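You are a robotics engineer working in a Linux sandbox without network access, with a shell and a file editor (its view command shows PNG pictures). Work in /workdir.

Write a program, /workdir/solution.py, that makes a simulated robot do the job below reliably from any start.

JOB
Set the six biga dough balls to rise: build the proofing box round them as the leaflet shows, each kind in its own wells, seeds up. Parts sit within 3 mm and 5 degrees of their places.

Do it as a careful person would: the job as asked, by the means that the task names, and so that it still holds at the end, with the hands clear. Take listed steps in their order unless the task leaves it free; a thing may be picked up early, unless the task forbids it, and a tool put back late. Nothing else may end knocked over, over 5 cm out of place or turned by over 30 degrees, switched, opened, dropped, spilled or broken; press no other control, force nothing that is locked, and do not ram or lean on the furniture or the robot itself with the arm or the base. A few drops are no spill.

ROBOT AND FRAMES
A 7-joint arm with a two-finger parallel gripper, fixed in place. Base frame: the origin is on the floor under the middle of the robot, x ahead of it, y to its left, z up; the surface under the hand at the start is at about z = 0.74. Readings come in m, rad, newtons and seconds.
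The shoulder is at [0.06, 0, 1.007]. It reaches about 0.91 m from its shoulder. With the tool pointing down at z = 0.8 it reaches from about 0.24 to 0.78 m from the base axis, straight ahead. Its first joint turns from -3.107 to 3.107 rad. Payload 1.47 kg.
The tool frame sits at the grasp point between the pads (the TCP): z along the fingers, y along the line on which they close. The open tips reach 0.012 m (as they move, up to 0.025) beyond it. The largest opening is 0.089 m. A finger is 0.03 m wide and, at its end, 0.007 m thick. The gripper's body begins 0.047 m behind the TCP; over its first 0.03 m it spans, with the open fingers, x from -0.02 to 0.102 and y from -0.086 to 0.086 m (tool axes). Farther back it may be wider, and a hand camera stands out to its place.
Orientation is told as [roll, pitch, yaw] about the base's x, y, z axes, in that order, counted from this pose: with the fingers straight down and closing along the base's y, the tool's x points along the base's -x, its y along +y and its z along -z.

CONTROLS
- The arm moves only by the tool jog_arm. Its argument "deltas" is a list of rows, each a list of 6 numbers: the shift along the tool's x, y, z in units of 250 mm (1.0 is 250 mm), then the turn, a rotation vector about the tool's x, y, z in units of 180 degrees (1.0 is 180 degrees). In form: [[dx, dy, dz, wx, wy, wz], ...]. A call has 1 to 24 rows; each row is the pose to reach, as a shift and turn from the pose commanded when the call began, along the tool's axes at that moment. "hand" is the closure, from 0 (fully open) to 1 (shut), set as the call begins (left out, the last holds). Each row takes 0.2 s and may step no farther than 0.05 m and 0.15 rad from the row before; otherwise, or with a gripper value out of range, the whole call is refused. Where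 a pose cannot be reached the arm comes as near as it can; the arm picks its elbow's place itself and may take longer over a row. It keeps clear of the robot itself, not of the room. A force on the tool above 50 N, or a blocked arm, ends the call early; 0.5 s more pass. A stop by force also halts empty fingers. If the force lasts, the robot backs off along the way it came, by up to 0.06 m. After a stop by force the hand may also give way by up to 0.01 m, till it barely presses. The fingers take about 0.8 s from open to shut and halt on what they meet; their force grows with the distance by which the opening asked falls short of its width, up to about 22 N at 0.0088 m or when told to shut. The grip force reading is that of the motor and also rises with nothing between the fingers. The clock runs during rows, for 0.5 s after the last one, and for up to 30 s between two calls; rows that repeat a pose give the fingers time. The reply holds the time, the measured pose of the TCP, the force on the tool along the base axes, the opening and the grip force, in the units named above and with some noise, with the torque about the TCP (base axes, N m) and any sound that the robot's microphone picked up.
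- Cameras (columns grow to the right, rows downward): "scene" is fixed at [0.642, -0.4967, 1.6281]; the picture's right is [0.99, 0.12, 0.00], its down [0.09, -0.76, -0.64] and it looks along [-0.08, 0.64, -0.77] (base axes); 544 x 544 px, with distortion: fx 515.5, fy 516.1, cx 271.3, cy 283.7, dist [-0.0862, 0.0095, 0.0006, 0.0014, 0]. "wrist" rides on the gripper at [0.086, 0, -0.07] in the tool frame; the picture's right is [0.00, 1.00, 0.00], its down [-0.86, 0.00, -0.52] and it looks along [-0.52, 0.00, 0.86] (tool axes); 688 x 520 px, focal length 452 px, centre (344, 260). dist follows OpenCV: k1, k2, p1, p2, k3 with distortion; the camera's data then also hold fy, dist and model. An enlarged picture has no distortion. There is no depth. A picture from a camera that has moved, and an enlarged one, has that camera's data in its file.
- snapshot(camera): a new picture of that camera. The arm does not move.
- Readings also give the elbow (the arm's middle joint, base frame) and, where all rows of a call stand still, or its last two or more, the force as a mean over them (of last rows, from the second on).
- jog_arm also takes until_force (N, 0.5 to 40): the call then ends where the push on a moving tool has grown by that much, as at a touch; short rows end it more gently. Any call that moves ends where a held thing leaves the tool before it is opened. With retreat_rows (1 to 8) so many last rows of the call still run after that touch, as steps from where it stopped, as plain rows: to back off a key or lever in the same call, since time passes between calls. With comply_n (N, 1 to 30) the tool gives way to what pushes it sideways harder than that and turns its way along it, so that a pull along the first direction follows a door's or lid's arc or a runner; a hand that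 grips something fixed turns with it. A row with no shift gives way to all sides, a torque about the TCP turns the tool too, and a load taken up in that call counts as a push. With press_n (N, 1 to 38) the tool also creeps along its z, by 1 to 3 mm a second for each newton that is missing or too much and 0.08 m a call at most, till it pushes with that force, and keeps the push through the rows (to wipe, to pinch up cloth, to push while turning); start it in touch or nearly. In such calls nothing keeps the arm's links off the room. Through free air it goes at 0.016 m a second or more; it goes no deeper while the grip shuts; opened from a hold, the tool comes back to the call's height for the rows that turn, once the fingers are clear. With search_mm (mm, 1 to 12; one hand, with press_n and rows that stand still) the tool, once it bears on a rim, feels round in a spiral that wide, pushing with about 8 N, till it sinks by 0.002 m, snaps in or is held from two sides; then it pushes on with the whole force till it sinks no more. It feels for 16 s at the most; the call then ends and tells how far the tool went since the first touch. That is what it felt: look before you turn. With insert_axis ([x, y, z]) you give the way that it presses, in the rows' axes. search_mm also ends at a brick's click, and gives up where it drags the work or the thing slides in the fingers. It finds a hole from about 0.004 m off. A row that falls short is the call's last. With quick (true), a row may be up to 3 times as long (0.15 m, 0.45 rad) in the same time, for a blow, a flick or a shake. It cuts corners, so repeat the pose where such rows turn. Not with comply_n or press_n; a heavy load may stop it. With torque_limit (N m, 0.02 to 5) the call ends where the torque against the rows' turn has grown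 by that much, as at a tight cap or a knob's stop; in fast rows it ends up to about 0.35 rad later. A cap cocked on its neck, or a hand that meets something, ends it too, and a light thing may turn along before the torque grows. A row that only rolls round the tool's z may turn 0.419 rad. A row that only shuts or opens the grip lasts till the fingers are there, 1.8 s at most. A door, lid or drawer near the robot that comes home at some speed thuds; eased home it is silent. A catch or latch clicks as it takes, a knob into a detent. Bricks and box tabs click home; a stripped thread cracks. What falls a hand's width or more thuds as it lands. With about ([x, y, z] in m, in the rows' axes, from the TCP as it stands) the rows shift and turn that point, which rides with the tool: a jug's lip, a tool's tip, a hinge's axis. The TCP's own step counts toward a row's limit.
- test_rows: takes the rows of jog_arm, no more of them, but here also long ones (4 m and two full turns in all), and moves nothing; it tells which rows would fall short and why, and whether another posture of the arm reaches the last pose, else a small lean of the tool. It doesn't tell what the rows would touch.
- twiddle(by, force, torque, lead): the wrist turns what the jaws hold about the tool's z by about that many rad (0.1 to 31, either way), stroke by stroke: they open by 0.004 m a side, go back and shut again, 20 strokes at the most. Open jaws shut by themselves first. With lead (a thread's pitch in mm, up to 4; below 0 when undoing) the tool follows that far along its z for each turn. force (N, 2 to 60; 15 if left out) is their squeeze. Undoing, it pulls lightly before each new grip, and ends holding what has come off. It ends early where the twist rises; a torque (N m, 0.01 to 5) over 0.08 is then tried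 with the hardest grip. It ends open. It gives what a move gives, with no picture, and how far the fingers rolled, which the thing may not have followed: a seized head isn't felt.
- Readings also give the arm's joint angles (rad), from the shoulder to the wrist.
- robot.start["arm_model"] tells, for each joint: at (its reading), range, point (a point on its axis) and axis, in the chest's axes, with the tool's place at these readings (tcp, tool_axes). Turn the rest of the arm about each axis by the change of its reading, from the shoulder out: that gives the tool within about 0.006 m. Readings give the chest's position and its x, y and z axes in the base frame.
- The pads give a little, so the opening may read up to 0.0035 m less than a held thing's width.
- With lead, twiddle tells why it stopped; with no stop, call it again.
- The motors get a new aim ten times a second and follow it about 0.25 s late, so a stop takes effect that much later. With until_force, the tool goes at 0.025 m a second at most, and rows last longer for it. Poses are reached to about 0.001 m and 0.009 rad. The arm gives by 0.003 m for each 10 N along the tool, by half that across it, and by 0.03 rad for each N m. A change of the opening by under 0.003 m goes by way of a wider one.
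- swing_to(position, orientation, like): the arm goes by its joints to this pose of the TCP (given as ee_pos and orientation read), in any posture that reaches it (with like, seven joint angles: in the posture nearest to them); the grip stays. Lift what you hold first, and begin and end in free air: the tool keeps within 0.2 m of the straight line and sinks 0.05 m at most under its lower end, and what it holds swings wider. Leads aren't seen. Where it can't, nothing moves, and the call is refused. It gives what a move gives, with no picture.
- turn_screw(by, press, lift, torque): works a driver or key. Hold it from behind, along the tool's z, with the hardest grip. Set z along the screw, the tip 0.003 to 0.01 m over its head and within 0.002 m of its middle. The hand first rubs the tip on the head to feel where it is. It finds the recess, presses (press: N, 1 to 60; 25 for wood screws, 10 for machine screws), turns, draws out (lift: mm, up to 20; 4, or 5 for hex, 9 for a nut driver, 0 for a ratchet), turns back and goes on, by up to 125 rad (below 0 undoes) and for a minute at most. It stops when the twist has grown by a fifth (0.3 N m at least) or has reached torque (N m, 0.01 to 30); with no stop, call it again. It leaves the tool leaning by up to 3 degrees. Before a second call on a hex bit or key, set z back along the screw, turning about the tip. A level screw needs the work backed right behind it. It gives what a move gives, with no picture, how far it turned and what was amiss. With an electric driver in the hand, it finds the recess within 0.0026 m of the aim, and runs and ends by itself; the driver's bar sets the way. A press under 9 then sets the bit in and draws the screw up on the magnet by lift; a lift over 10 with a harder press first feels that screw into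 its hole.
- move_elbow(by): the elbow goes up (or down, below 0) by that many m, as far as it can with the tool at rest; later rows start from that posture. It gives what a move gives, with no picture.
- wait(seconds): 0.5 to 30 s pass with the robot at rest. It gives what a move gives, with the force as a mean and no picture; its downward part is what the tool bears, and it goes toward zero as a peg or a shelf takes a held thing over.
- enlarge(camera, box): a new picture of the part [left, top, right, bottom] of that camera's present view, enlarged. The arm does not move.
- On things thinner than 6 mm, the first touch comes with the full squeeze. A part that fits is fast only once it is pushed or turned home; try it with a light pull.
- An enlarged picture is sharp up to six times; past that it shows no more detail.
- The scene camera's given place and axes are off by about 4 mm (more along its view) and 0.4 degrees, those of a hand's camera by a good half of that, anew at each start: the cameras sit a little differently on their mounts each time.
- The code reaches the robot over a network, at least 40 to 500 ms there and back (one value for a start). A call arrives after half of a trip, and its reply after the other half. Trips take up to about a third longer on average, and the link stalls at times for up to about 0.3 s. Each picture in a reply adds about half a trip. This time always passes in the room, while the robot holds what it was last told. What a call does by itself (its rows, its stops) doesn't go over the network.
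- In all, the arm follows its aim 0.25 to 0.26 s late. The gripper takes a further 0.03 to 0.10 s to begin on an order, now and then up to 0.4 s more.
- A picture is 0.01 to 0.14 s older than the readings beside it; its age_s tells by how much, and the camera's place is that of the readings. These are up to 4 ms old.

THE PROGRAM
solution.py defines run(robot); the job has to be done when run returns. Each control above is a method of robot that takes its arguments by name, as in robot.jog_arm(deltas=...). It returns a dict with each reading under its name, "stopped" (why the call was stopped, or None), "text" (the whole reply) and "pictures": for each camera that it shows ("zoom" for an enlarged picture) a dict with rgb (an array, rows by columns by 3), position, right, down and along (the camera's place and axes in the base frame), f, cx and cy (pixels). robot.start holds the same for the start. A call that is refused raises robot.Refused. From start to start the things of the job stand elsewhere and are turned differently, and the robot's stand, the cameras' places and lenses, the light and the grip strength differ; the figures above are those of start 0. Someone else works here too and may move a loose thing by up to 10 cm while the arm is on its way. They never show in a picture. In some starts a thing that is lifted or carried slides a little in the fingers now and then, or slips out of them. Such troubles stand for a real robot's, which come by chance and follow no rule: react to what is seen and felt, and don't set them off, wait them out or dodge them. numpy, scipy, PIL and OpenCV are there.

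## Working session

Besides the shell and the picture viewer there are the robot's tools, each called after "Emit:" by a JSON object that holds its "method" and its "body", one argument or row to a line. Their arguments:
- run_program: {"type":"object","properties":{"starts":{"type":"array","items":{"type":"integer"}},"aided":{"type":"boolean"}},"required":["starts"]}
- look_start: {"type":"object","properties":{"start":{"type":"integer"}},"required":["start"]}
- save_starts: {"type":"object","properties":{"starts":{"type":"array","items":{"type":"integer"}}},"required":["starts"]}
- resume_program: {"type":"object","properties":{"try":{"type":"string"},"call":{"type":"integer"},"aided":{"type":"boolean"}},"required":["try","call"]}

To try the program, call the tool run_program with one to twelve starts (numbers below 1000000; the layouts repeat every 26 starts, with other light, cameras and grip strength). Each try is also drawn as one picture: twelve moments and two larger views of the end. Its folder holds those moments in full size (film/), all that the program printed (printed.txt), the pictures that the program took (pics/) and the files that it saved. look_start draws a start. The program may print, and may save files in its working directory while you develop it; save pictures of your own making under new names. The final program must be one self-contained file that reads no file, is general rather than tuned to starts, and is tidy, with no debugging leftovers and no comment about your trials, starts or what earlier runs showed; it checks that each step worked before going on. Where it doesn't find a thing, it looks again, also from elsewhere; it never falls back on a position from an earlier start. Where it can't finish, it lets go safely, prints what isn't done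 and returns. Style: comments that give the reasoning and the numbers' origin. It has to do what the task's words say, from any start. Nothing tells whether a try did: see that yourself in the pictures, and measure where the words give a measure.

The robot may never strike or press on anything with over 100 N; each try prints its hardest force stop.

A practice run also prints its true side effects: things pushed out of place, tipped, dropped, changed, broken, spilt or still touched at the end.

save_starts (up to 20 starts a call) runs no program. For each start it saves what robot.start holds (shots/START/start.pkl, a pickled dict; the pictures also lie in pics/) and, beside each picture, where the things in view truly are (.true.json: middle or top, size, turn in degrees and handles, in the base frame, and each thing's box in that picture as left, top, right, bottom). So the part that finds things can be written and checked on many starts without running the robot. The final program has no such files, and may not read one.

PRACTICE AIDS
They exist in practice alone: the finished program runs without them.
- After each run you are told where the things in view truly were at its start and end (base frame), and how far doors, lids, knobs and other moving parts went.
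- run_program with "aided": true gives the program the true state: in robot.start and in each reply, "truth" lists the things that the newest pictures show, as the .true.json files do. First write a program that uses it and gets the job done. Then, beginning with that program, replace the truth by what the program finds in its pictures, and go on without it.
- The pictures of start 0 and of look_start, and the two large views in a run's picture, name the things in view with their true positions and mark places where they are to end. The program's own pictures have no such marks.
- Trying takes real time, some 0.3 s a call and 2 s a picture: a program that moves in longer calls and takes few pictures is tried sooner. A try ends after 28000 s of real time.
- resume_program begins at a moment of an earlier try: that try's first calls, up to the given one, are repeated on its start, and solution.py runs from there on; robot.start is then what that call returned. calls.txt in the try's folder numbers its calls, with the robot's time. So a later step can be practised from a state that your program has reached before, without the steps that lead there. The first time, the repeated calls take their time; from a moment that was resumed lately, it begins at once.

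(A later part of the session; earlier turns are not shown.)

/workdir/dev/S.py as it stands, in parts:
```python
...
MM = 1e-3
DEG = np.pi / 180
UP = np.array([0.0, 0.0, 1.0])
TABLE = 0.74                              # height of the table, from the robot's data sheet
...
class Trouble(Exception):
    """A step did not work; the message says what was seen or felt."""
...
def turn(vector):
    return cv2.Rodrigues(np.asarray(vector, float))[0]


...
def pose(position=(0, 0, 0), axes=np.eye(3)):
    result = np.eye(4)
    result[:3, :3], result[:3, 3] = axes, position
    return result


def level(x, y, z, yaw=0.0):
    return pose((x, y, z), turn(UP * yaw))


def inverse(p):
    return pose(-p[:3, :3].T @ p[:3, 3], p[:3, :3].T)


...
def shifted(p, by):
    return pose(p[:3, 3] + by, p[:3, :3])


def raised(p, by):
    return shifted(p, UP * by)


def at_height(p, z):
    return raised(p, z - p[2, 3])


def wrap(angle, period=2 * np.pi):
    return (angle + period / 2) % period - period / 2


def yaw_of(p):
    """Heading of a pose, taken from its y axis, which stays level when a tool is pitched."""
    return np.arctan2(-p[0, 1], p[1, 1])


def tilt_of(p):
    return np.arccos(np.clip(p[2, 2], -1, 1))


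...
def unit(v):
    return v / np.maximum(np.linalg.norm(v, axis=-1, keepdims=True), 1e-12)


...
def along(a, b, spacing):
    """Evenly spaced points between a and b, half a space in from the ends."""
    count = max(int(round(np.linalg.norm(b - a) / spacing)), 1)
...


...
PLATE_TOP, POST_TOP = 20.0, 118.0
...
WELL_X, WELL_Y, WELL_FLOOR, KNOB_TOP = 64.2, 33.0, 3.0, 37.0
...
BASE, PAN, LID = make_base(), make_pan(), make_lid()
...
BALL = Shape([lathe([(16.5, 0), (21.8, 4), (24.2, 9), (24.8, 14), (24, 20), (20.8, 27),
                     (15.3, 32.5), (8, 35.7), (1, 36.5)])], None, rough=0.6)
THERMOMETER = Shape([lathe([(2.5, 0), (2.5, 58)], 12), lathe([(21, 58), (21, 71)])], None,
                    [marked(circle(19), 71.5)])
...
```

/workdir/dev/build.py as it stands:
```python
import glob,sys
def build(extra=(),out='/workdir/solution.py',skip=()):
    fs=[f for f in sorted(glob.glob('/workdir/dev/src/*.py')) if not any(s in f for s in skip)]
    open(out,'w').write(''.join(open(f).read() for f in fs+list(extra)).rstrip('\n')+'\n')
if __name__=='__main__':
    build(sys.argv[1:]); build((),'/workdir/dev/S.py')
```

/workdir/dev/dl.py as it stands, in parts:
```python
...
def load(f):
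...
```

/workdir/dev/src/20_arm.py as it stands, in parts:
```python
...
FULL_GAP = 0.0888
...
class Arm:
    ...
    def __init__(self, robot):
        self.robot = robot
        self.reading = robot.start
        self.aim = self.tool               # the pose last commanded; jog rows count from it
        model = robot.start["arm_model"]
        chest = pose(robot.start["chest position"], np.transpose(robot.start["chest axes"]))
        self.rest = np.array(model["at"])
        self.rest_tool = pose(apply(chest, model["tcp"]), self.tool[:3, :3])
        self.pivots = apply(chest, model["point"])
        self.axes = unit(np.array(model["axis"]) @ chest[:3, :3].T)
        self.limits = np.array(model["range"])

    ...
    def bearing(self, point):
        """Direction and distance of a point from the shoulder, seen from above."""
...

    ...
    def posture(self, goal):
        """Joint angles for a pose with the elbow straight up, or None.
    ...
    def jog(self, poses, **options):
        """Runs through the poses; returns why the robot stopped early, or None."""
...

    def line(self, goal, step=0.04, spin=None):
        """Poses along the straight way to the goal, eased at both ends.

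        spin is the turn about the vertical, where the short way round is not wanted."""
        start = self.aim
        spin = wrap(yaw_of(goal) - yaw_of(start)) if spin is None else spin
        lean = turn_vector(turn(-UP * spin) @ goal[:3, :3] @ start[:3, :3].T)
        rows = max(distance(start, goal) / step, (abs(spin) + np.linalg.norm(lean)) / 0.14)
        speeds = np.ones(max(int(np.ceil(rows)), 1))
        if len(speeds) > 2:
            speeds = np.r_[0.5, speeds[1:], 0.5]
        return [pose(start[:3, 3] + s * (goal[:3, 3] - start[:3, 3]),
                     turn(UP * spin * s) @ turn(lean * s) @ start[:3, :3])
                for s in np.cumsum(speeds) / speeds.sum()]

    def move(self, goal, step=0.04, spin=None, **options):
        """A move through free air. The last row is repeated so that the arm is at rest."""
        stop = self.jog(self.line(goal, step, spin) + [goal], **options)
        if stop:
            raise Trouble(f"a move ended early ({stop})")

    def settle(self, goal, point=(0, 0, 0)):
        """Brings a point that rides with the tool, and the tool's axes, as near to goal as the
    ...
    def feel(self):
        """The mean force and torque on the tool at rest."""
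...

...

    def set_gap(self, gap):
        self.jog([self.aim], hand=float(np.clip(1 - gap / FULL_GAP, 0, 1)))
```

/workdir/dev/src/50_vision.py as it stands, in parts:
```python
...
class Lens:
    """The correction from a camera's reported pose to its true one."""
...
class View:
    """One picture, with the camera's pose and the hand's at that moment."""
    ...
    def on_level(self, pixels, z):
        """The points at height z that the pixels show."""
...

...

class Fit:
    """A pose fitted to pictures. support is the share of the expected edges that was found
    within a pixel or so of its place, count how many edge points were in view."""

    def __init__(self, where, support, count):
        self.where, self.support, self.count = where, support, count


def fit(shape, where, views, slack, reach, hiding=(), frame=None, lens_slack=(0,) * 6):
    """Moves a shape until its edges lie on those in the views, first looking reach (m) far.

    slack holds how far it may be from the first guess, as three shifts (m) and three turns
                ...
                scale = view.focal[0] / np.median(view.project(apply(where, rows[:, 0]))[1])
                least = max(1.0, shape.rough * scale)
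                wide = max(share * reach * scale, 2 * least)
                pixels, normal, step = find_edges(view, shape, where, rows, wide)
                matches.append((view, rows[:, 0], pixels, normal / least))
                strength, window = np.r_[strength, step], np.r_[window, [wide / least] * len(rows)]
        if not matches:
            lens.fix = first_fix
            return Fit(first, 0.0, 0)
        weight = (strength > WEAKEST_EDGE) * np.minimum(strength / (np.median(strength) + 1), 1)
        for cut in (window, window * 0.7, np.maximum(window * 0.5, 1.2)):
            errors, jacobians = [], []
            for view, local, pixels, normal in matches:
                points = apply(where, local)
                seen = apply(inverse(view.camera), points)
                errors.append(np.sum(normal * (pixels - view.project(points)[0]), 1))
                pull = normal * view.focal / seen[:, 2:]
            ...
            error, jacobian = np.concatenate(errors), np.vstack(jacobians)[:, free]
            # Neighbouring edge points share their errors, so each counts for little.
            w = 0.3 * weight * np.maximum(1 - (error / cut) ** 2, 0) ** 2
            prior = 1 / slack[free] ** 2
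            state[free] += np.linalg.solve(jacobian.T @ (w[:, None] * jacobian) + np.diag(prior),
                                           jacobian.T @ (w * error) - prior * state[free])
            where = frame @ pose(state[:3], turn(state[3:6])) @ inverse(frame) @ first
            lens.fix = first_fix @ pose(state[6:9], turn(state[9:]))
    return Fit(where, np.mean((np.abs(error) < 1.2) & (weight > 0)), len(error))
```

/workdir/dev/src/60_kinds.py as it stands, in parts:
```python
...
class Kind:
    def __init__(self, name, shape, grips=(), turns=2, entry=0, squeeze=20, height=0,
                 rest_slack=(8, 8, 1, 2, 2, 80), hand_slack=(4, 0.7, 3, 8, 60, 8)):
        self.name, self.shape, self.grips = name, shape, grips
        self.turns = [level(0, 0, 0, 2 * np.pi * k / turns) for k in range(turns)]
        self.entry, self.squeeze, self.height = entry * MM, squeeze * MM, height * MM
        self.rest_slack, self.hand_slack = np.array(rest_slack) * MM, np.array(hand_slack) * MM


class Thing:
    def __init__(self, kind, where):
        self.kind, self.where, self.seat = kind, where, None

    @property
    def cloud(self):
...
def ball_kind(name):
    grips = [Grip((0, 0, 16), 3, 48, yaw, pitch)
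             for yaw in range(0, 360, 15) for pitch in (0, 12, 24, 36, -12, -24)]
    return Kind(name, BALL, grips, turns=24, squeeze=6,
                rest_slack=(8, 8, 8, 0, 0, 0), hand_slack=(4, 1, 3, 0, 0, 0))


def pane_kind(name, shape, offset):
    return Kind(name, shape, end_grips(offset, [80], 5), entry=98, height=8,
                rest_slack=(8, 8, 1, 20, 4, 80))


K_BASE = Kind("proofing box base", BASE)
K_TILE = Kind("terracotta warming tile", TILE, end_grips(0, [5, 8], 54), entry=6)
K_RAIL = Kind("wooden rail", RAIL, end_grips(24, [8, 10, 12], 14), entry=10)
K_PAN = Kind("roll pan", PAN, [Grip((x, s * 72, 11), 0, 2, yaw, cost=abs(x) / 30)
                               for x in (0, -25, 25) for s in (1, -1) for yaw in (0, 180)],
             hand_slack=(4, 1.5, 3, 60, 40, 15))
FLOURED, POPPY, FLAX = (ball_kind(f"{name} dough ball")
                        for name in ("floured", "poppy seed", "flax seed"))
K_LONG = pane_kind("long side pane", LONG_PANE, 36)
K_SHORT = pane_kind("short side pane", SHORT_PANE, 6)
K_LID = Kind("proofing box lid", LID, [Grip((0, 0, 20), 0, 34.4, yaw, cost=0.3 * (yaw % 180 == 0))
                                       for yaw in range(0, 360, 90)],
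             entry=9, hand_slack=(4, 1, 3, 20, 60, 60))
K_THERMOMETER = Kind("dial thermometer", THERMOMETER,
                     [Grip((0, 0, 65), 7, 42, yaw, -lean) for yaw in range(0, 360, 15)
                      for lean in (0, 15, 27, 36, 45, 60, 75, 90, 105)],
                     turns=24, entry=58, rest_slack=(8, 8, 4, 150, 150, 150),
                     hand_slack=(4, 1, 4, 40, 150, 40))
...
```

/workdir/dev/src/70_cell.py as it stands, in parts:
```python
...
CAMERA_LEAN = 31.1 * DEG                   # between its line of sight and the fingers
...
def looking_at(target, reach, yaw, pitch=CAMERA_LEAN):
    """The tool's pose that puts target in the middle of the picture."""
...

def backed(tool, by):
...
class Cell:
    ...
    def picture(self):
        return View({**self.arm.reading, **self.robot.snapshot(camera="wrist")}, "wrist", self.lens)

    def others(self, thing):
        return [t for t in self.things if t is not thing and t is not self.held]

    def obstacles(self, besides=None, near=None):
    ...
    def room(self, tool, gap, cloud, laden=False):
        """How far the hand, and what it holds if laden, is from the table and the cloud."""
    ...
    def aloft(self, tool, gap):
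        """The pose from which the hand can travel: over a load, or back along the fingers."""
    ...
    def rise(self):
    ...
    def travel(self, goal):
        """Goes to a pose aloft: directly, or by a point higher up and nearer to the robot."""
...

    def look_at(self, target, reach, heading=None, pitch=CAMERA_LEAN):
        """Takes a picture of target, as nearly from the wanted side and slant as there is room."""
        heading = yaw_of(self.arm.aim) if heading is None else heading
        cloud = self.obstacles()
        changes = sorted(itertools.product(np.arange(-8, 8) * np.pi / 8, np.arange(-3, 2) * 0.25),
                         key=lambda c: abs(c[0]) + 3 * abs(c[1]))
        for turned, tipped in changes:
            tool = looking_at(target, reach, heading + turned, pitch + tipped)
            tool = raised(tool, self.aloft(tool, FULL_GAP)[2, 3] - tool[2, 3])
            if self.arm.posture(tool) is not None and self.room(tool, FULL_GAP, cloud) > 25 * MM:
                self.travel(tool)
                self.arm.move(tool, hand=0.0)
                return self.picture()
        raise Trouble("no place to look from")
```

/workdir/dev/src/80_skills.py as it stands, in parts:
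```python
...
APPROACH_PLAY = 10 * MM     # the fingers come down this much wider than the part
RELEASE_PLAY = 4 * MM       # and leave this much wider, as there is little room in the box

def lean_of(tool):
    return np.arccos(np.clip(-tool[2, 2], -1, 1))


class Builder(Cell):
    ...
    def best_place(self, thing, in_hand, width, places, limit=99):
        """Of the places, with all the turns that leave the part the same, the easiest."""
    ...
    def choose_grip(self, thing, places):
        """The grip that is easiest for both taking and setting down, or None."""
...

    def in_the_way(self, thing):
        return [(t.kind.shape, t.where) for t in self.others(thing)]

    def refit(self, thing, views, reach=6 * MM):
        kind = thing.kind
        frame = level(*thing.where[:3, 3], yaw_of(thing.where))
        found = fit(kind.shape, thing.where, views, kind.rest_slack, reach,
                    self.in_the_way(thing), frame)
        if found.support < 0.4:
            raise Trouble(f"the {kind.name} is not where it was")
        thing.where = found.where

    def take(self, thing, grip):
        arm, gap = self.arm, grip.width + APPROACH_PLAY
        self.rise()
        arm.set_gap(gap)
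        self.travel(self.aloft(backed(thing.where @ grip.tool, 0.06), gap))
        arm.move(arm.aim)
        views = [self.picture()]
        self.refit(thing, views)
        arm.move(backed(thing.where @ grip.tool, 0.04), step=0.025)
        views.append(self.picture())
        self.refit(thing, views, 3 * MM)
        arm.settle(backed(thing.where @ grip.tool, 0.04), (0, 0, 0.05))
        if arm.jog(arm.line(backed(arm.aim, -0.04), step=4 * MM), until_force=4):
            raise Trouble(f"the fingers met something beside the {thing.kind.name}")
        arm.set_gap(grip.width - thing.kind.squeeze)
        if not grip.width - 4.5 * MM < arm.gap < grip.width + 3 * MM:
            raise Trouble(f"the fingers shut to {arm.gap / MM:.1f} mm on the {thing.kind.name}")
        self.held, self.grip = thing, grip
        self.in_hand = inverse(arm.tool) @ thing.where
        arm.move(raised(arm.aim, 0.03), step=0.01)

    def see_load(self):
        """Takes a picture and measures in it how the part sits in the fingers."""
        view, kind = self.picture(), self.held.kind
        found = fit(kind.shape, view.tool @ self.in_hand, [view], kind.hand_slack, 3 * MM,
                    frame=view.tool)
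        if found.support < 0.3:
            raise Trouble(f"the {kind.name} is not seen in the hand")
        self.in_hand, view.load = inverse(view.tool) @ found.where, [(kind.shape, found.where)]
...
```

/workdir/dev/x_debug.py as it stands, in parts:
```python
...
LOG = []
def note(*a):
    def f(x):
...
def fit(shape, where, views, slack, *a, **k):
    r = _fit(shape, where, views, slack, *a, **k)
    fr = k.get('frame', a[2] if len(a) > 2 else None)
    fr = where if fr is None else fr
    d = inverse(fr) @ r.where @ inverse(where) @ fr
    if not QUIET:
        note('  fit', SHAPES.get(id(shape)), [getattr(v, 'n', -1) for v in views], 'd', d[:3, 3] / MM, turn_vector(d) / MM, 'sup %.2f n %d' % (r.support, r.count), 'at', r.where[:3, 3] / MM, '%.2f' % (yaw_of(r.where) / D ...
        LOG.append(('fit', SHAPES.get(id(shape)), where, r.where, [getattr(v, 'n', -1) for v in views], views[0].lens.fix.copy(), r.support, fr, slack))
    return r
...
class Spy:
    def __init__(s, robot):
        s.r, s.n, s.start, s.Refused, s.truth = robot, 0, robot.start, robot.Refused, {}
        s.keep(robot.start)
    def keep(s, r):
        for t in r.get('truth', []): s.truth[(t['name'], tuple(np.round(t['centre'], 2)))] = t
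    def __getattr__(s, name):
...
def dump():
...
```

View /workdir/start0/pics/000_scene.png

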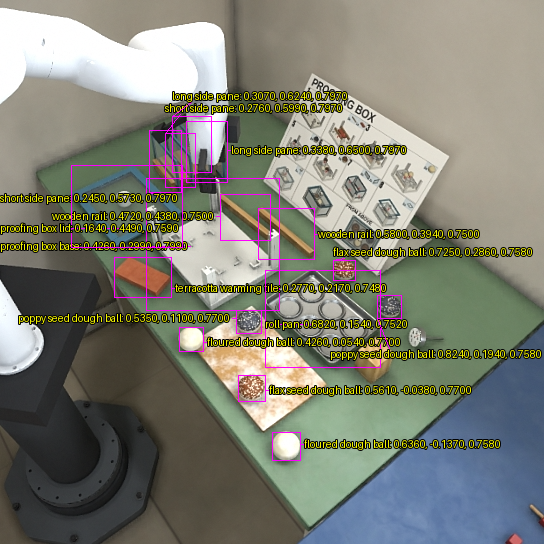

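```bash
cd /workdir; python3 - <<'E'
import re
p='dev/src/50_vision.py'; s=open(p).read()
s=s.replace('''class Fit:
    """A pose fitted to pictures. support is the share of the expected edges that was found
    within a pixel or so of its place, count how many edge points were in view."""

    def __init__(self, where, support, count):
        self.where, self.support, self.count = where, support, count
''','''class Fit:
    """A pose fitted to pictures. found tells for each edge point in view whether an edge lay
    within a pixel or so of its place, lengthwise whether that edge runs along the part."""

    def __init__(self, where, found=np.zeros(0, bool), lengthwise=np.zeros(0, bool)):
        self.where, self.count = where, len(found)
        self.support = found.sum() / max(len(found), 1)
        # A part that has slid along its length still matches its long edges, so both sorts
        # of edge must be found before its place is trusted.
        self.firm = min(found[sort].sum() / max(sort.sum(), 8) for sort in (lengthwise, ~lengthwise))
''')
s=s.replace("return Fit(first, 0.0, 0)","return Fit(first)")
s=s.replace("    return Fit(where, np.mean((np.abs(error) < 1.2) & (weight > 0)), len(error))",
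"    lengthwise = np.abs(np.vstack(edges)[:, 1, 0]) > 0.7\n    return Fit(where, (np.abs(error) < 1.2) & (weight > 0), lengthwise)")
open(p,'w').write(s)

p='dev/src/20_arm.py'; s=open(p).read()
s=s.replace('''    def set_gap(self, gap):
        self.jog([self.aim], hand=float(np.clip(1 - gap / FULL_GAP, 0, 1)))
''','''    def set_gap(self, gap):
        self.asked_gap = max(gap, 0)
        self.jog([self.aim], hand=float(np.clip(1 - gap / FULL_GAP, 0, 1)))
''')
s=s.replace('''        model = robot.start["arm_model"]
''','''        self.asked_gap = self.gap
        model = robot.start["arm_model"]
''')
open(p,'w').write(s)

p='dev/src/70_cell.py'; s=open(p).read()
a=s.index("    def look_at(")
s=s[:a]+'''    def look_at(self, target, reach, heading=None, pitch=CAMERA_LEAN):
        """Takes a picture of target, as nearly from the wanted side and slant as there is room."""
        arm, cloud = self.arm, self.obstacles()
        self.rise()
        if not self.held and arm.asked_gap < FULL_GAP - 3 * MM:
            arm.set_gap(FULL_GAP)
        heading = yaw_of(arm.aim) if heading is None else heading
        changes = sorted(itertools.product(np.arange(-8, 8) * np.pi / 8, np.arange(-3, 2) * 0.25),
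                         key=lambda c: abs(c[0]) + 3 * abs(c[1]))
        for turned, tipped in changes:
            tool = looking_at(target, reach, heading + turned, pitch + tipped)
            tool = raised(tool, self.aloft(tool, arm.gap)[2, 3] - tool[2, 3])
            if arm.posture(tool) is not None and self.room(tool, arm.gap, cloud, True) > 25 * MM:
                self.travel(tool)
                return self.picture()
        raise Trouble("no place to look from")


'''
s=s.replace('''        return View({**self.arm.reading, **self.robot.snapshot(camera="wrist")}, "wrist", self.lens)
''','''        view = View({**self.arm.reading, **self.robot.snapshot(camera="wrist")}, "wrist", self.lens)
        if self.held:
            view.load = [(self.held.kind.shape, view.tool @ self.in_hand)]
        return view
''')
s=s.replace('''        return [t for t in self.things if t is not thing and t is not self.held]''','''        return [t for t in self.things if t is not thing and t is not self.held]''')
open(p,'w').write(s)

p='dev/src/60_kinds.py'; s=open(p).read()
s=s.replace('''    def __init__(self, name, shape, grips=(), turns=2, entry=0, squeeze=20, height=0,
                 rest_slack=(8, 8, 1, 2, 2, 80), hand_slack=(4, 0.7, 3, 8, 60, 8)):
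        self.name, self.shape, self.grips = name, shape, grips
        self.turns = [level(0, 0, 0, 2 * np.pi * k / turns) for k in range(turns)]
        self.entry, self.squeeze, self.height = entry * MM, squeeze * MM, height * MM
''','''    """turns: how many turns about its z leave it the same. entry: how deep it goes into its
    seat (mm). The slacks tell how far a picture may correct its pose at rest and in the hand,
    in mm and mrad."""

    def __init__(self, name, shape, grips=(), turns=2, entry=0,
                 rest_slack=(8, 8, 1, 2, 2, 80), hand_slack=(4, 0.7, 3, 8, 60, 8)):
        self.name, self.shape, self.grips, self.entry = name, shape, grips, entry * MM
        self.turns = [level(0, 0, 0, 2 * np.pi * k / turns) for k in range(turns)]
''')
s=s.replace('''    def __init__(self, kind, where):
        self.kind, self.where, self.seat = kind, where, None
''','''    def __init__(self, kind, where):
        self.kind, self.where = kind, where
        self.host = None                    # the thing that it has been set in or on
''')
s=s.replace("turns=24, squeeze=6,","turns=24,").replace("entry=98, height=8,","entry=98,")
open(p,'w').write(s)

p='dev/src/80_skills.py'; s=open(p).read()
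a=s.index("    def in_the_way(")
s=s[:a]+'''    def in_the_way(self, thing):
        return [(t.kind.shape, t.where) for t in self.others(thing)]

    def relocate(self, thing, where):
        """Notes a thing's new pose; what sits in it has come along."""
        for other in self.things:
            if other.host is thing:
                self.relocate(other, where @ inverse(thing.where) @ other.where)
        thing.where = upright_frame(where) if thing.kind is K_THERMOMETER else where

    def refit(self, thing, views, reach=6 * MM, slack=None):
        slack = thing.kind.rest_slack if slack is None else slack
        found = fit(thing.kind.shape, thing.where, views, slack, reach, self.in_the_way(thing),
                    level(*thing.where[:3, 3], yaw_of(thing.where)))
        if found.support < 0.4 or found.firm < 0.2:
            raise Missing(thing)
        self.relocate(thing, found.where)

    def take(self, thing, grip):
        arm, gap = self.arm, grip.width + APPROACH_PLAY
        self.rise()
        if abs(arm.asked_gap - gap) > 1 * MM:
            arm.set_gap(gap)
        self.travel(self.aloft(backed(thing.where @ grip.tool, 0.06), gap))
        views = [self.picture()]
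        self.refit(thing, views)
        near = backed(thing.where @ grip.tool, 0.04)
        if arm.jog(arm.line(near, step=0.025) + [near]):
            raise Trouble(f"the hand met something over the {thing.kind.name}")
        views.append(self.picture())
        self.refit(thing, views, 3 * MM)
        goal = thing.where @ grip.tool
        if arm.jog(arm.line(goal, step=5 * MM), until_force=4):
            arm.move(near, step=0.02)
            raise Trouble(f"the fingers met something beside the {thing.kind.name}")
        self.shut_on(thing, grip)
        self.held, self.grip, self.in_hand = thing, grip, inverse(arm.tool) @ thing.where
        self.taken_from, thing.host = thing.where, None
        arm.move(raised(arm.aim, 0.03), step=0.012)

    def shut_on(self, thing, grip):
        """Hard parts get the full grip. Dough gets about half: the force grows with the
        opening asked falling short of the width, by 2.5 N a millimetre."""
        arm, soft = self.arm, thing.kind.shape is BALL
        arm.set_gap(grip.width - (6 if soft else 20) * MM)
        if soft and arm.gap < grip.width - 2 * MM:
            arm.set_gap(arm.gap - 5.5 * MM)
        if not self.holds() or not -(12 if soft else 4.5) * MM < arm.gap - grip.width < 3 * MM:
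            shut = arm.gap
            arm.set_gap(grip.width + APPROACH_PLAY)
            raise Trouble(f"the fingers shut to {shut / MM:.1f} mm on the {thing.kind.name}")

    def holds(self):
        return self.arm.gap > self.arm.asked_gap + 1.2 * MM

    def see_load(self, reach):
        """Takes a picture and measures in it how the part sits in the fingers."""
        view, kind = self.picture(), self.held.kind
        view.load = []
        found = fit(kind.shape, view.tool @ self.in_hand, [view], kind.hand_slack, reach,
                    frame=view.tool)
        if not self.holds() or found.support < 0.3:
            raise Trouble(f"the {kind.name} is not seen in the hand")
        self.in_hand, view.load = inverse(view.tool) @ found.where, [(kind.shape, found.where)]
        return view

    def height_over(self, place):
        return (self.arm.tool @ self.in_hand)[2, 3] - place[2, 3]

    def sink(self, depth, step):
        """Goes straight down until the load touches; returns whether it did."""
        count = max(int(np.ceil(depth / step)), 1)
        stop = self.arm.jog([raised(self.arm.aim, -depth * (k + 1) / count) for k in range(count)],
                            until_force=3)
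        if not self.holds():
            raise Trouble(f"the {self.held.kind.name} slipped out")
        return bool(stop)

    def enter(self, place, entry):
        """Lowers the load from just over the seat's rim to just under it, if it will go."""
        arm, free = self.arm, self.arm.feel()
        rim = raised(arm.aim, entry - self.height_over(place))
        for sweep in range(3):
            touched = self.sink(arm.aim[2, 3] - rim[2, 3] + 3 * MM, 1 * MM)
            push = arm.feel() - free
            note("entry", touched, push, push[3:] @ place[:3, 1], (self.height_over(place) - entry) / MM)
            if not touched and push[2] < 1.5 and abs(push[3:] @ place[:3, 1]) < 0.1:
                return True
            if sweep < 2:
                # Caught on the rim: lean on it lightly and sweep across the slot.
                size = (1 + 0.5 * sweep) * MM
                arm.jog([shifted(rim, place[:3, :3] @ (x * size, y * size, -1.5 * MM))
                         for x in (0, 1, -1) for y in (0, 1, 2, 1, 0, -1, -2, -1)][1:]
                        + [raised(rim, -1.5 * MM)])
        return False

    def bed(self, place, unsure):
        """Lowers the load until it rests, slowly over the last stretch; returns how far it
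        then is above its place."""
        fast = self.height_over(place) - unsure
        if not (fast > 5 * MM and self.sink(fast, 5 * MM)):
            self.sink(self.height_over(place) + 3 * MM, 1 * MM)
        note("left", self.height_over(place) / MM)
        return self.height_over(place)

    def let_go(self, place, host):
        self.arm.set_gap(self.grip.width + RELEASE_PLAY)
        self.held.where, self.held.host, self.held = place, host, None
        self.rise()

    def set_down(self, host, seat):
        """Sets the load in a seat of host. Load and host are measured in the same pictures,
        so the arm's own errors, a millimetre or so, drop out."""
        arm, kind = self.arm, self.held.kind
        place = self.best_place(self.held, self.in_hand, self.grip.width, [host.where @ seat])[1]
        if place is None:
            raise Trouble(f"the {kind.name} cannot be set down as it is held")
        seat = inverse(host.where) @ place
        # A ball that lay askew hangs lower than it seems to.
        unsure = (11 if kind.shape is BALL else 5) * MM
        over = raised(seat, kind.entry + unsure)
        self.travel(self.aloft(place @ inverse(self.in_hand), arm.gap))
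        from_above = self.see_load(6 * MM)
        self.refit(host, [from_above], 5 * MM, HOST_SLACK)
        for _ in range(3):
            arm.move(host.where @ over @ inverse(self.in_hand), step=0.025)
            self.refit(host, [from_above, self.see_load(3 * MM)], 3 * MM, HOST_SLACK)
            arm.settle(host.where @ over @ inverse(self.in_hand), self.in_hand[:3, 3])
            start, place = arm.aim, host.where @ seat
            if kind.entry == 0 or self.enter(place, kind.entry):
                if self.bed(place, unsure) < unsure - 2 * MM:
                    return self.let_go(place, host)
            arm.move(start, step=0.02)
        raise Trouble(f"the {kind.name} does not go in")


'''
s=s.replace('''

def lean_of(''','''HOST_SLACK = (2 * MM, 2 * MM, 0, 0, 0, 0.008)


class Missing(Trouble):
    def __init__(self, thing):
        super().__init__(f"the {thing.kind.name} is not where it was")
        self.thing = thing


def upright_frame(p):
    """The same pose of a round thing, spun about its own axis so that its y is level."""
    axis = p[:3, 2]
    return pose(p[:3, 3], turn(UP * np.arctan2(axis[1], axis[0])) @ turn((0, tilt_of(p), 0)))


def lean_of(''',1)
open(p,'w').write(s)
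E
cat > dev/src/90_job.py <<'E'
# --------------------------------------------------------------------------------------
# The job
# --------------------------------------------------------------------------------------

def seat_at(x, y, z, yaw=0):
    return level(x * MM, y * MM, z * MM, yaw * DEG)


def well(column, row):
    return seat_at(column * WELL_X, row * WELL_Y, WELL_FLOOR)


# The leaflet's steps as (part, what takes it, its seat there). The tile goes in before the
# rails of the same step, which would leave the fingers no room.
STEPS = [(K_TILE, K_BASE, seat_at(0, 0, PLATE_TOP)),
         (K_RAIL, K_BASE, seat_at(0, 50, PLATE_TOP)), (K_RAIL, K_BASE, seat_at(0, -50, PLATE_TOP)),
         (K_PAN, K_BASE, seat_at(0, 0, PLATE_TOP + 20)),
         (FLOURED, K_PAN, well(0, 1)), (FLOURED, K_PAN, well(0, -1)),
         (POPPY, K_PAN, well(1, 1)), (POPPY, K_PAN, well(-1, -1)),
         (FLAX, K_PAN, well(-1, 1)), (FLAX, K_PAN, well(1, -1)),
         (K_LONG, K_BASE, seat_at(0, 85.5, PLATE_TOP)),
         (K_LONG, K_BASE, seat_at(0, -85.5, PLATE_TOP)),
         (K_SHORT, K_BASE, seat_at(115.5, 0, PLATE_TOP, 90)),
         (K_SHORT, K_BASE, seat_at(-115.5, 0, PLATE_TOP, 90)),
         (K_LID, K_BASE, seat_at(0, 0, POST_TOP - 9)),
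         (K_THERMOMETER, K_LID, seat_at(0, 0, KNOB_TOP - 58))]


class Job(Builder):
    def one(self, kind):
        return next(t for t in self.things if t.kind is kind)

    def calibrate(self, views):
        """Fits the camera's mounting to the base, seen from all round."""
        base = self.one(K_BASE)
        middle = base.where[:3, 3] + 0.05 * UP
        facing = self.arm.bearing(middle)[0] + np.pi
        views = views + [self.look_at(middle, 0.33, facing + side, CAMERA_LEAN - slant * DEG)
                         for side, slant in ((-2.2, 15), (-1, 35), (0, 0), (1, 35), (2.2, 15))]
        for reach in (8 * MM, 3 * MM):
            base.where = fit(BASE, base.where, views, (0.01, 0.01, 0.002, 0, 0, 0.05), reach,
                             lens_slack=[0.003] * 3 + [0.006] * 3).where

    def fetch(self, kind, place, begun):
        """Takes a part of this kind: the one already begun with, or else the easiest."""
        loose = [begun] if begun else [t for t in self.things if t.kind is kind and not t.host]
        for thing in loose:
            grip = self.choose_grip(thing, [place])
            if grip:
                return self.take(thing, grip)
        raise Trouble(f"no way to take the {kind.name}")

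    def check(self, thing, host, seat):
        """Looks whether the part lies in its place, with a margin on the 3 mm and 5 degrees."""
        view = self.picture()
        self.refit(host, [view], 3 * MM, HOST_SLACK)
        self.refit(thing, [view])
        off = inverse(host.where @ seat) @ thing.where
        skew = abs(wrap(yaw_of(off), np.pi)) if len(thing.kind.turns) == 2 else 0
        note("check", off[:3, 3] / MM, skew / DEG)
        if np.hypot(*off[:2, 3]) > 2.3 * MM or skew > 2 * DEG:
            raise Trouble(f"the {thing.kind.name} lies {np.hypot(*off[:2, 3]) / MM:.1f} mm off")

    def put(self, kind, host, seat):
        thing = None
        for _ in range(6):
            try:
                if not self.held:
                    self.fetch(kind, host.where @ seat, thing)
                thing = self.held
                self.set_down(host, seat)
                return self.check(thing, host, seat)
            except Trouble as trouble:
                print(f"Trying again: {trouble}.")
                note("TROUBLE", trouble)
                if self.held and not self.holds():
                    thing, self.held = self.held, None
                    thing.where = at_height(self.arm.tool @ self.in_hand, TABLE)
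                    self.find_again(thing)
                elif isinstance(trouble, Missing):
                    self.find_again(trouble.thing)
        raise Trouble(f"the {kind.name} is not in its place")
E
cat > dev/x_aided.py <<'E'
def table_arc(reading, radius):
    view = View(reading, "scene", Lens())
    r, g, b = view.rgb.transpose(2, 0, 1) + 1
    green = ((g > 1.1 * r) & (g > 1.1 * b)).astype(np.uint8)
    green = cv2.morphologyEx(green, cv2.MORPH_OPEN, np.ones((7, 7), np.uint8))
    points = view.on_level(np.argwhere(green)[:, ::-1], TABLE)[:, :2]
    points = points[np.hypot(*points.T) < 1.3]
    hull = ConvexHull(points).equations
    angles = np.arange(-150, 150) * DEG
    arc = radius * np.c_[np.cos(angles), np.sin(angles)]
    inside = (arc @ hull[:, :2].T + hull[:, 2]).max(1) < 0
    return angles[inside].min(), angles[inside].max()
KINDS = {v.name: v for v in list(globals().values()) if isinstance(v, Kind)}
def from_truth(t, views):
    global QUIET
    k = KINDS[t['name']]
    w = level(*t['centre'][:2], t['centre'][2] - t['size'][2] / 2, t['yaw'] * DEG)
    if k is K_THERMOMETER:
        QUIET = True; fs = []
        for a in np.arange(0, 360, 15) * DEG:
            R = turn(UP * a) @ turn((0, t['tilt'] * DEG, 0))
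            fs.append(fit(THERMOMETER, pose(np.array(t['centre']) - R[:, 2] * .036, R), views, [.003, .003, .002, .05, .05, .15], .006))
        w = upright_frame(max(fs, key=lambda f: f.support).where); QUIET = False
    return w
def find_again(self, thing):
    v = self.look_at(thing.where[:3, 3], 0.45, pitch=0 if self.held else CAMERA_LEAN)
    ts = [t for t in v.truth if t['name'] == thing.kind.name and all(np.hypot(*(np.array(t['centre']) - o.where[:3, 3])[:2]) > .02 for o in self.things if o is not thing and o.kind is thing.kind)]
    t = min(ts, key=lambda t: np.linalg.norm(t['centre'] - thing.where[:3, 3]))
    note('AGAIN', t, thing.where[:3, 3] / MM)
    w = from_truth(t, [v])
    w = min((w @ k for k in thing.kind.turns), key=lambda p: abs(wrap(yaw_of(p) - yaw_of(thing.where))))
    self.relocate(thing, w)
Job.find_again = find_again
def run(robot):
    robot = Spy(robot)
    try: job(robot)
    except Exception: print(traceback.format_exc()[-900:])
    dump()
def survey(c):
    a0, a1 = table_arc(c.robot.start, 0.62)
    a0 += 0.3; a1 -= 0.3
    views = []
    for a in np.linspace(a0, a1, int(np.ceil((a1 - a0) / 0.6)) + 1):
        views.append(c.look_at([0.66 * np.cos(a), 0.66 * np.sin(a), TABLE], 0.56, a + np.pi))
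    for a in np.linspace(a1 - .15, a0 + .15, 3):
        views.append(c.look_at([0.45 * np.cos(a), 0.45 * np.sin(a), TABLE], 0.5, a + np.pi))
    return views
def job(robot):
    c = Job(robot); first = 0
    if robot.start['clock'] > 1:
        first = resume(c)
    else:
        views = survey(c)
        for t in robot.truth.values():
            if t['name'] in KINDS: c.things.append(Thing(KINDS[t['name']], from_truth(t, views)))
        c.calibrate(views)
    LOG.append(('lens', c.lens.fix))
    for n, (k, hk, seat) in list(enumerate(STEPS))[first:LAST]:
        note('=====', n, k.name, 'after call', robot.n); save(c, n)
        c.put(k, c.one(hk), seat)
    save(c, LAST)
LAST = 16
E
cat >> dev/x_debug.py <<'E'
def save(c, n):
    st = dict(n=n, call=c.robot.n, clock=c.arm.reading['clock'], fix=c.lens.fix, aim=c.arm.aim, asked=c.arm.asked_gap,
              model=(c.arm.rest, c.arm.rest_tool, c.arm.pivots, c.arm.axes, c.arm.limits),
              things=[(t.kind.name, t.where, c.things.index(t.host) if t.host else -1) for t in c.things])
    LOG.append(('state', st)); dump()
def resume(c):
    st = STATE
    c.robot.n = st['call']; c.lens.fix = st['fix']; c.arm.aim = st['aim']; c.arm.asked_gap = st['asked']
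    c.things = [Thing(KINDS[k], w) for k, w, h in st['things']]
    for t, (k, w, h) in zip(c.things, st['things']): t.host = c.things[h] if h >= 0 else None
    return st['n']
E
sed -i "s/'sup %.2f n %d' % (r.support, r.count)/'sup %.2f %.2f n %d' % (r.support, r.firm, r.count)/" dev/x_debug.py
python3 dev/build.py dev/x_debug.py dev/x_aided.py; python3 -c "import solution"
```

```text
(no output)
```

Emit:
{"method": "run_program", "body": {
  "starts": [0],
  "aided": true
}}

```text
start 0: the program ran to its end; ended at 224 s after 132 calls; force stops 0; side effects: proof pan is still touched; picture: runs/013_start0/film.png
truly, at the start (base frame, m): proofing box base middle [0.426, 0.299, 0.799], turned -45.0 degrees; terracotta warming tile middle [0.277, 0.217, 0.748], turned 157.0 degrees; roll pan middle [0.682, 0.154, 0.752], turned -42.0 degrees; wooden rail middle [0.472, 0.438, 0.75], turned 139.0 degrees; wooden rail middle [0.58, 0.394, 0.75], turned -44.0 degrees; floured dough ball middle [0.426, 0.054, 0.77], turned -169.0 degrees; floured dough ball middle [0.636, -0.137, 0.758], turned 97.0 degrees; poppy seed dough ball middle [0.824, 0.194, 0.758], turned 147.0 degrees; poppy seed dough ball middle [0.535, 0.11, 0.77], turned -45.0 degrees; flax seed dough ball middle [0.561, -0.038, 0.77], turned -15.0 degrees; flax seed dough ball middle [0.725, 0.286, 0.758], turned 23.0 degrees; short side pane middle [0.245, 0.573, 0.797], turned -50.0 degrees; short side pane middle [0.276, 0.599, 0.797], turned -50.0 degrees; long side pane middle [0.307, 0.624, 0.797], turned -50.0 degrees; long side pane middle [0.338, 0.65, 0.797], turned -50.0 degrees; proofing box lid middle [0.164, 0.449, 0.759], turned -44.0 degrees
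truly, at the end (base frame, m): proofing box base middle [0.426, 0.299, 0.799], turned -45.0 degrees; terracotta warming tile middle [0.425, 0.3, 0.768], turned -45.0 degrees; roll pan middle [0.272, 0.354, 1.026], turned -45.0 degrees; wooden rail middle [0.462, 0.334, 0.77], turned -45.0 degrees; wooden rail middle [0.391, 0.264, 0.77], turned 135.0 degrees; floured dough ball middle [0.426, 0.054, 0.77], turned -169.0 degrees; floured dough ball middle [0.636, -0.137, 0.758], turned 97.0 degrees; poppy seed dough ball middle [0.824, 0.194, 0.758], turned 147.0 degrees; poppy seed dough ball middle [0.535, 0.11, 0.77], turned -45.0 degrees; flax seed dough ball middle [0.561, -0.038, 0.77], turned -15.0 degrees; flax seed dough ball middle [0.725, 0.286, 0.758], turned 23.0 degrees; short side pane middle [0.245, 0.573, 0.797], turned -50.0 degrees; short side pane middle [0.276, 0.599, 0.797], turned -50.0 degrees; long side pane middle [0.307, 0.624, 0.797], turned -50.0 degrees; long side pane middle [0.338, 0.65, 0.797], turned -50.0 degrees; proofing box lid middle [0.164, 0.449, 0.759], turned -44.0 degrees
Trying again: the proofing box base is not where it was.
Trying again: the proofing box base is not where it was.
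Trying again: the proofing box base is not where it was.
Trying again: the proofing box base is not where it was.
Trying again: the proofing box base is not where it was.
Trying again: the proofing box base is not where it was.
Traceback (most recent call last):
  File "solution.py", line 1247, in run
    try: job(robot)
         ~~~^^^^^^^
  File "solution.py", line 1271, in job
    c.put(k, c.one(hk), seat)
    ~~~~~^^^^^^^^^^^^^^^^^^^^
  File "solution.py", line 1153, in put
    raise Trouble(f"the {kind.name} is not in its place")
<run_path>.Trouble: the roll pan is not in its place
```

```bash
cd /workdir; grep -v '^#' runs/013_start0/log.txt | cut -c1-150 | sed -n 1,75p
```

```text
  fit BASE [2.,4.,6.,8.,10.,12.,14.,16.,18.,20.,22.,24.] d [0.64,0.73,0.12] [0.,0.,-0.09] sup 0.94 0.90 n 6194 at [426.96,299.06,740.12] -45.01
  fit BASE [2.,4.,6.,8.,10.,12.,14.,16.,18.,20.,22.,24.] d [0.,-0.,-0.03] [0.,0.,-0.] sup 0.94 0.90 n 6194 at [426.96,299.06,740.1] -45.01
===== 0 terracotta warming tile after call 24
  fit TILE [27.] d [-0.39,-0.33,0.57] [0.,-0.19,2.19] sup 1.00 1.00 n 252 at [277.49,217.15,740.07] 157.13
  fit TILE [27.,29.] d [0.11,0.01,0.09] [0.,-0.91,-0.16] sup 1.00 1.00 n 504 at [277.39,217.18,740.15] 157.12
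  fit TILE [36.] d [-1.71,0.24,0.3] [-0.35,1.03,-0.13] sup 1.00 1.00 n 149 at [428.18,297.94,872.45] -44.96
  fit BASE [36.] d [-0.58,-0.01,0.] [0.,0.,0.2] sup 0.99 0.96 n 336 at [426.54,299.46,740.1] -44.99
  fit TILE [38.] d [-0.09,-0.09,0.01] [0.18,3.22,-0.41] sup 1.00 1.00 n 152 at [427.4,298.88,771.43] -44.94
  fit BASE [36.,38.] d [-0.07,-0.25,0.] [0.,0.,-0.43] sup 0.95 0.94 n 557 at [426.31,299.34,740.1] -45.02
settle [-1.09,0.46,-0.33] [-3.06,-4.23,-1.44]
settle [0.59,-0.42,-1.14] [-2.35,-3.53,-3.44]
settle [-0.61,0.58,0.66] [-2.35,-3.52,-1.44]
entry False [0.8,-0.8,2.3,-0.01,-0.05,-0.09] -0.04242 -3.163
entry False [-0.4,0.1,-0.9,-0.01,-0.01,-0.01] -0.01414 -2.563
left 0.03696
  fit BASE [52.] d [0.48,0.21,0.] [0.,0.,0.71] sup 0.88 0.83 n 532 at [426.8,299.15,740.1] -44.98
  fit TILE [52.] d [-0.7,-0.37,-0.68] [-0.03,-0.06,-0.24] sup 1.00 1.00 n 252 at [426.04,299.39,759.42] -44.99
check [-0.7,-0.37,-0.68] 0.01364
===== 1 wooden rail after call 52
  fit RAIL [56.] d [-0.02,-0.85,0.69] [0.04,-0.01,-1.39] sup 1.00 1.00 n 302 at [472.57,438.63,740.69] 138.92
  fit RAIL [56.,58.] d [-0.54,-0.1,0.24] [0.07,-0.35,0.05] sup 0.98 0.87 n 604 at [473.05,438.35,740.93] 138.92
  fit RAIL [65.] d [-1.14,-0.08,0.7] [-2.91,0.74,-1.52] sup 1.00 1.00 n 118 at [462.81,334.04,871.94] -44.91
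  fit BASE [65.] d [0.03,-0.59,0.] [0.,0.,-0.75] sup 0.91 0.84 n 308 at [426.4,298.71,740.1] -45.02
  fit RAIL [67.] d [0.38,0.16,0.27] [-1.69,1.3,-0.56] sup 1.00 1.00 n 118 at [461.08,335.31,776.44] -44.88
  fit BASE [65.,67.] d [-0.83,0.03,0.] [0.,0.,-0.11] sup 0.78 0.56 n 584 at [425.84,299.33,740.1] -45.03
settle [0.13,-0.65,-1.34] [-8.06,1.42,-2.62]
settle [-0.05,0.51,-0.5] [3.96,3.54,-2.61]
entry False [0.,-0.2,-0.1,0.04,0.,0.] 0.0283 -3.905
left 0.2447
  fit BASE [75.] d [0.93,0.2,0.] [0.,0.,1.39] sup 0.86 0.83 n 317 at [426.64,298.81,740.1] -44.95
  fit RAIL [75.] d [1.18,0.32,0.12] [-0.03,-0.2,1.36] sup 0.97 0.83 n 302 at [463.02,333.6,760.21] -44.87
check [1.18,0.32,0.12] 0.07772
===== 2 wooden rail after call 75
  fit RAIL [78.] d [0.19,0.55,0.59] [0.04,-0.07,4.74] sup 0.97 0.80 n 304 at [580.52,394.26,740.59] -43.73
  fit RAIL [78.,80.] d [-0.35,-0.02,0.32] [0.09,-0.28,0.46] sup 0.98 0.90 n 606 at [580.26,394.49,740.9] -43.70
  fit RAIL [87.] d [0.81,-0.71,1.24] [-1.66,-1.63,2.03] sup 1.00 1.00 n 127 at [391.25,262.78,872.46] 134.89
  fit BASE [87.] d [0.37,0.93,0.] [0.,0.,-1.47] sup 0.92 0.86 n 288 at [427.56,299.21,740.1] -45.03
  fit RAIL [89.] d [0.3,0.32,0.28] [-2.78,3.81,-0.11] sup 1.00 1.00 n 122 at [393.41,263.84,775.27] 134.95
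  fit BASE [87.,89.] d [0.41,-0.03,0.] [0.,0.,-0.72] sup 0.77 0.57 n 567 at [427.83,298.9,740.1] -45.07
settle [-0.98,-0.25,-0.17] [4.53,2.3,-0.4]
settle [0.62,0.25,-0.17] [4.53,2.3,-0.4]
settle [0.42,0.25,-0.17] [4.53,2.3,-0.4]
entry False [1.3,-0.8,-0.3,0.04,-0.03,0.03] -0.007134 -3.73
left -0.7604
  fit BASE [98.] d [-0.38,-0.13,0.] [0.,0.,1.37] sup 0.90 0.81 n 302 at [427.47,299.08,740.1] -44.99
  fit RAIL [98.] d [1.11,-0.23,-0.35] [-0.05,-0.17,0.16] sup 1.00 1.00 n 302 at [391.5,264.67,759.75] 135.01
check [-1.11,0.23,-0.35] 0.009335
===== 3 roll pan after call 98
  fit PAN [101.] d [0.08,-0.38,0.52] [0.25,0.38,-6.56] sup 0.97 0.96 n 508 at [681.81,153.67,740.52] -42.38
  fit PAN [101.,103.] d [0.08,-0.15,0.23] [2.18,-0.36,0.37] sup 0.95 0.93 n 1071 at [681.77,153.51,740.75] -42.35
  fit PAN [109.] d [0.65,0.38,-0.13] [-33.85,2.95,-2.53] sup 0.79 0.74 n 673 at [426.32,299.9,870.68] -44.97
  fit BASE [109.] d [-0.,-0.93,0.] [0.,0.,-0.02] sup 1.00 0.00 n 102 at [426.81,298.42,740.1] -45.00
TROUBLE the proofing box base is not where it was
AGAIN {'name': 'proofing box base', 'centre': [0.426, 0.299, 0.799], 'size': [0.246, 0.186, 0.118], 'yaw': -45.0, 'tilt': 0, 'foot_top_z': [0.74, 0.85
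  fit PAN [114.] d [0.21,-0.22,-0.46] [-0.74,0.21,0.86] sup 0.82 0.78 n 672 at [426.23,299.83,873.68] -45.13
  fit BASE [114.] d [0.,0.33,0.] [0.,0.,-0.1] sup 1.00 0.00 n 102 at [426.23,299.23,740.] -45.01
TROUBLE the proofing box base is not where it was
AGAIN {'name': 'proofing box base', 'centre': [0.426, 0.299, 0.799], 'size': [0.246, 0.186, 0.118], 'yaw': -45.0, 'tilt': 0, 'foot_top_z': [0.74, 0.85
  fit PAN [118.] d [-0.05,0.25,0.18] [-0.72,-0.32,0.91] sup 0.79 0.74 n 672 at [426.15,297.74,873.08] -45.06
  fit BASE [118.] d [-0.,0.42,0.] [0.,0.,0.01] sup 1.00 0.00 n 103 at [426.29,299.29,740.] -45.00
TROUBLE the proofing box base is not where it was
AGAIN {'name': 'proofing box base', 'centre': [0.426, 0.299, 0.799], 'size': [0.246, 0.186, 0.118], 'yaw': -45.0, 'tilt': 0, 'foot_top_z': [0.74, 0.85
  fit PAN [122.] d [-0.05,0.08,-0.23] [-1.07,-1.18,-1.1] sup 0.83 0.79 n 669 at [424.86,300.31,874.76] -44.83
  fit BASE [122.] d [0.,0.32,0.] [0.,0.,-0.26] sup 1.00 0.00 n 102 at [426.23,299.23,740.] -45.02
TROUBLE the proofing box base is not where it was
AGAIN {'name': 'proofing box base', 'centre': [0.426, 0.299, 0.799], 'size': [0.246, 0.186, 0.118], 'yaw': -45.0, 'tilt': 0, 'foot_top_z': [0.74, 0.85
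  fit PAN [126.] d [-0.14,-0.23,-0.07] [1.63,0.64,0.22] sup 0.84 0.80 n 670 at [425.4,297.41,874.42] -44.90
  fit BASE [126.] d [0.,0.45,0.] [0.,0.,-0.14] sup 1.00 0.00 n 107 at [426.32,299.32,740.] -45.01
TROUBLE the proofing box base is not where it was
AGAIN {'name': 'proofing box base', 'centre': [0.426, 0.299, 0.799], 'size': [0.246, 0.186, 0.118], 'yaw': -45.0, 'tilt': 0, 'foot_top_z': [0.74, 0.85
  fit PAN [130.] d [0.11,0.12,0.35] [-3.3,0.3,-0.98] sup 0.83 0.80 n 671 at [426.45,297.63,873.61] -44.96
  fit BASE [130.] d [-0.,0.9,0.] [0.,0.,0.23] sup 1.00 0.00 n 106 at [426.64,299.64,740.] -44.99
TROUBLE the proofing box base is not where it was
AGAIN {'name': 'proofing box base', 'centre': [0.426, 0.299, 0.799], 'size': [0.246, 0.186, 0.118], 'yaw': -45.0, 'tilt': 0, 'foot_top_z': [0.74, 0.85
```

```bash
cd /workdir; python3 - <<'E'
p='dev/src/20_arm.py'; s=open(p).read()
s=s.replace('''    def line(self, goal, step=0.04, spin=None):
        """Poses along the straight way to the goal, eased at both ends.

        spin is the turn about the vertical, where the short way round is not wanted."""
        start = self.aim
''','''    @staticmethod
    def line(start, goal, step=0.04, spin=None):
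        """Poses along the straight way to the goal, eased at both ends.

        spin is the turn about the vertical, where the short way round is not wanted."""
''')
s=s.replace('''    def move(self, goal, step=0.04, spin=None, **options):
        """A move through free air. The last row is repeated so that the arm is at rest."""
        stop = self.jog(self.line(goal, step, spin) + [goal], **options)
        if stop:
''','''    def move(self, *corners, step=0.04, spin=None):
        """Straight moves through free air. Each corner's row is repeated, so that the arm
        comes to rest there and does not cut it."""
        stop = self.jog([p for start, goal in zip((self.aim, *corners), corners)
                         for p in self.line(start, goal, step, spin) + [goal]])
        if stop:
''')
open(p,'w').write(s)
p='dev/src/80_skills.py'; s=open(p).read()
s=s.replace('''        if arm.jog(arm.line(near, step=0.025) + [near]):
            raise Trouble(f"the hand met something over the {thing.kind.name}")
''','''        arm.move(near, step=0.025)
''')
s=s.replace("arm.line(goal, step=5 * MM)","arm.line(arm.aim, goal, step=5 * MM)")
s=s.replace('''        self.travel(self.aloft(place @ inverse(self.in_hand), arm.gap))
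        from_above''','''        # The camera looks back under the hand, so from beyond the seat it sees more of host.
        above = self.aloft(place @ inverse(self.in_hand), arm.gap)
        self.travel(shifted(above, 0.05 * unit(above[:3, 0] * (1, 1, 0))))
        from_above''')
s=s.replace('''            arm.move(host.where @ over @ inverse(self.in_hand), step=0.025)
''','''            tool = host.where @ over @ inverse(self.in_hand)
            arm.move(at_height(tool, arm.aim[2, 3]), tool, step=0.03)
''')
open(p,'w').write(s)
p='dev/x_debug.py'; s=open(p).read()
s=s.replace("c.robot.n = st['call'];","c.robot.n = st['call'] - 1;")
s=s.replace("        s.keep(robot.start)\n","        s.keep(robot.start)\n        if 'arm_model' not in s.start: note('no arm model'); s.start = {**s.start, 'arm_model': MODEL}\n")
s=s.replace("things=[(t.kind","things=[(t.kind")
s+='''
'''
open(p,'w').write(s)
p='dev/x_aided.py'; s=open(p).read()
s=s.replace("    st = STATE","    st = STATE")
open(p,'w').write(s)
E
sed -i 's/^    st = STATE$/    st = STATE; a = c.arm; a.rest, a.rest_tool, a.pivots, a.axes, a.limits = st["model"]/' dev/x_debug.py
cat > dev/res.py <<'E'
import sys,pickle,glob,numpy as np
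sys.path.insert(0,'/workdir/dev')
from build import build
d=glob.glob('/workdir/runs/'+sys.argv[1]+'*')[0]; n=int(sys.argv[2]); last=int(sys.argv[3]) if len(sys.argv)>3 else 16
drv=sys.argv[4] if len(sys.argv)>4 else 'dev/x_aided.py'
st=[e[1] for e in pickle.load(open(d+'/log.pkl','rb')) if e[0]=='state' and e[1]['n']==n][0]
model=pickle.load(open('/workdir/shots/0/start.pkl','rb'))['arm_model']
open('/tmp/x_state.py','w').write('STATE = pickle.loads(%r)\nMODEL = %r\nLAST = %d\n'%(pickle.dumps(st),model,last))
build(['dev/x_debug.py',drv,'/tmp/x_state.py']); build((),'/workdir/dev/S.py')
print(d,'call',st['call']-1,st['clock'])
E
python3 dev/res.py 013 3 16; sed -n 95,100p runs/013_start0/calls.txt; python3 -c "import solution"
```

```text
/workdir/runs/013_start0 call 97 168.5
95 165.1 s jog_arm
96 166.3 s jog_arm
97 168.5 s jog_arm
98 168.8 s snapshot
99 170.4 s jog_arm
100 175.4 s swing_to
```

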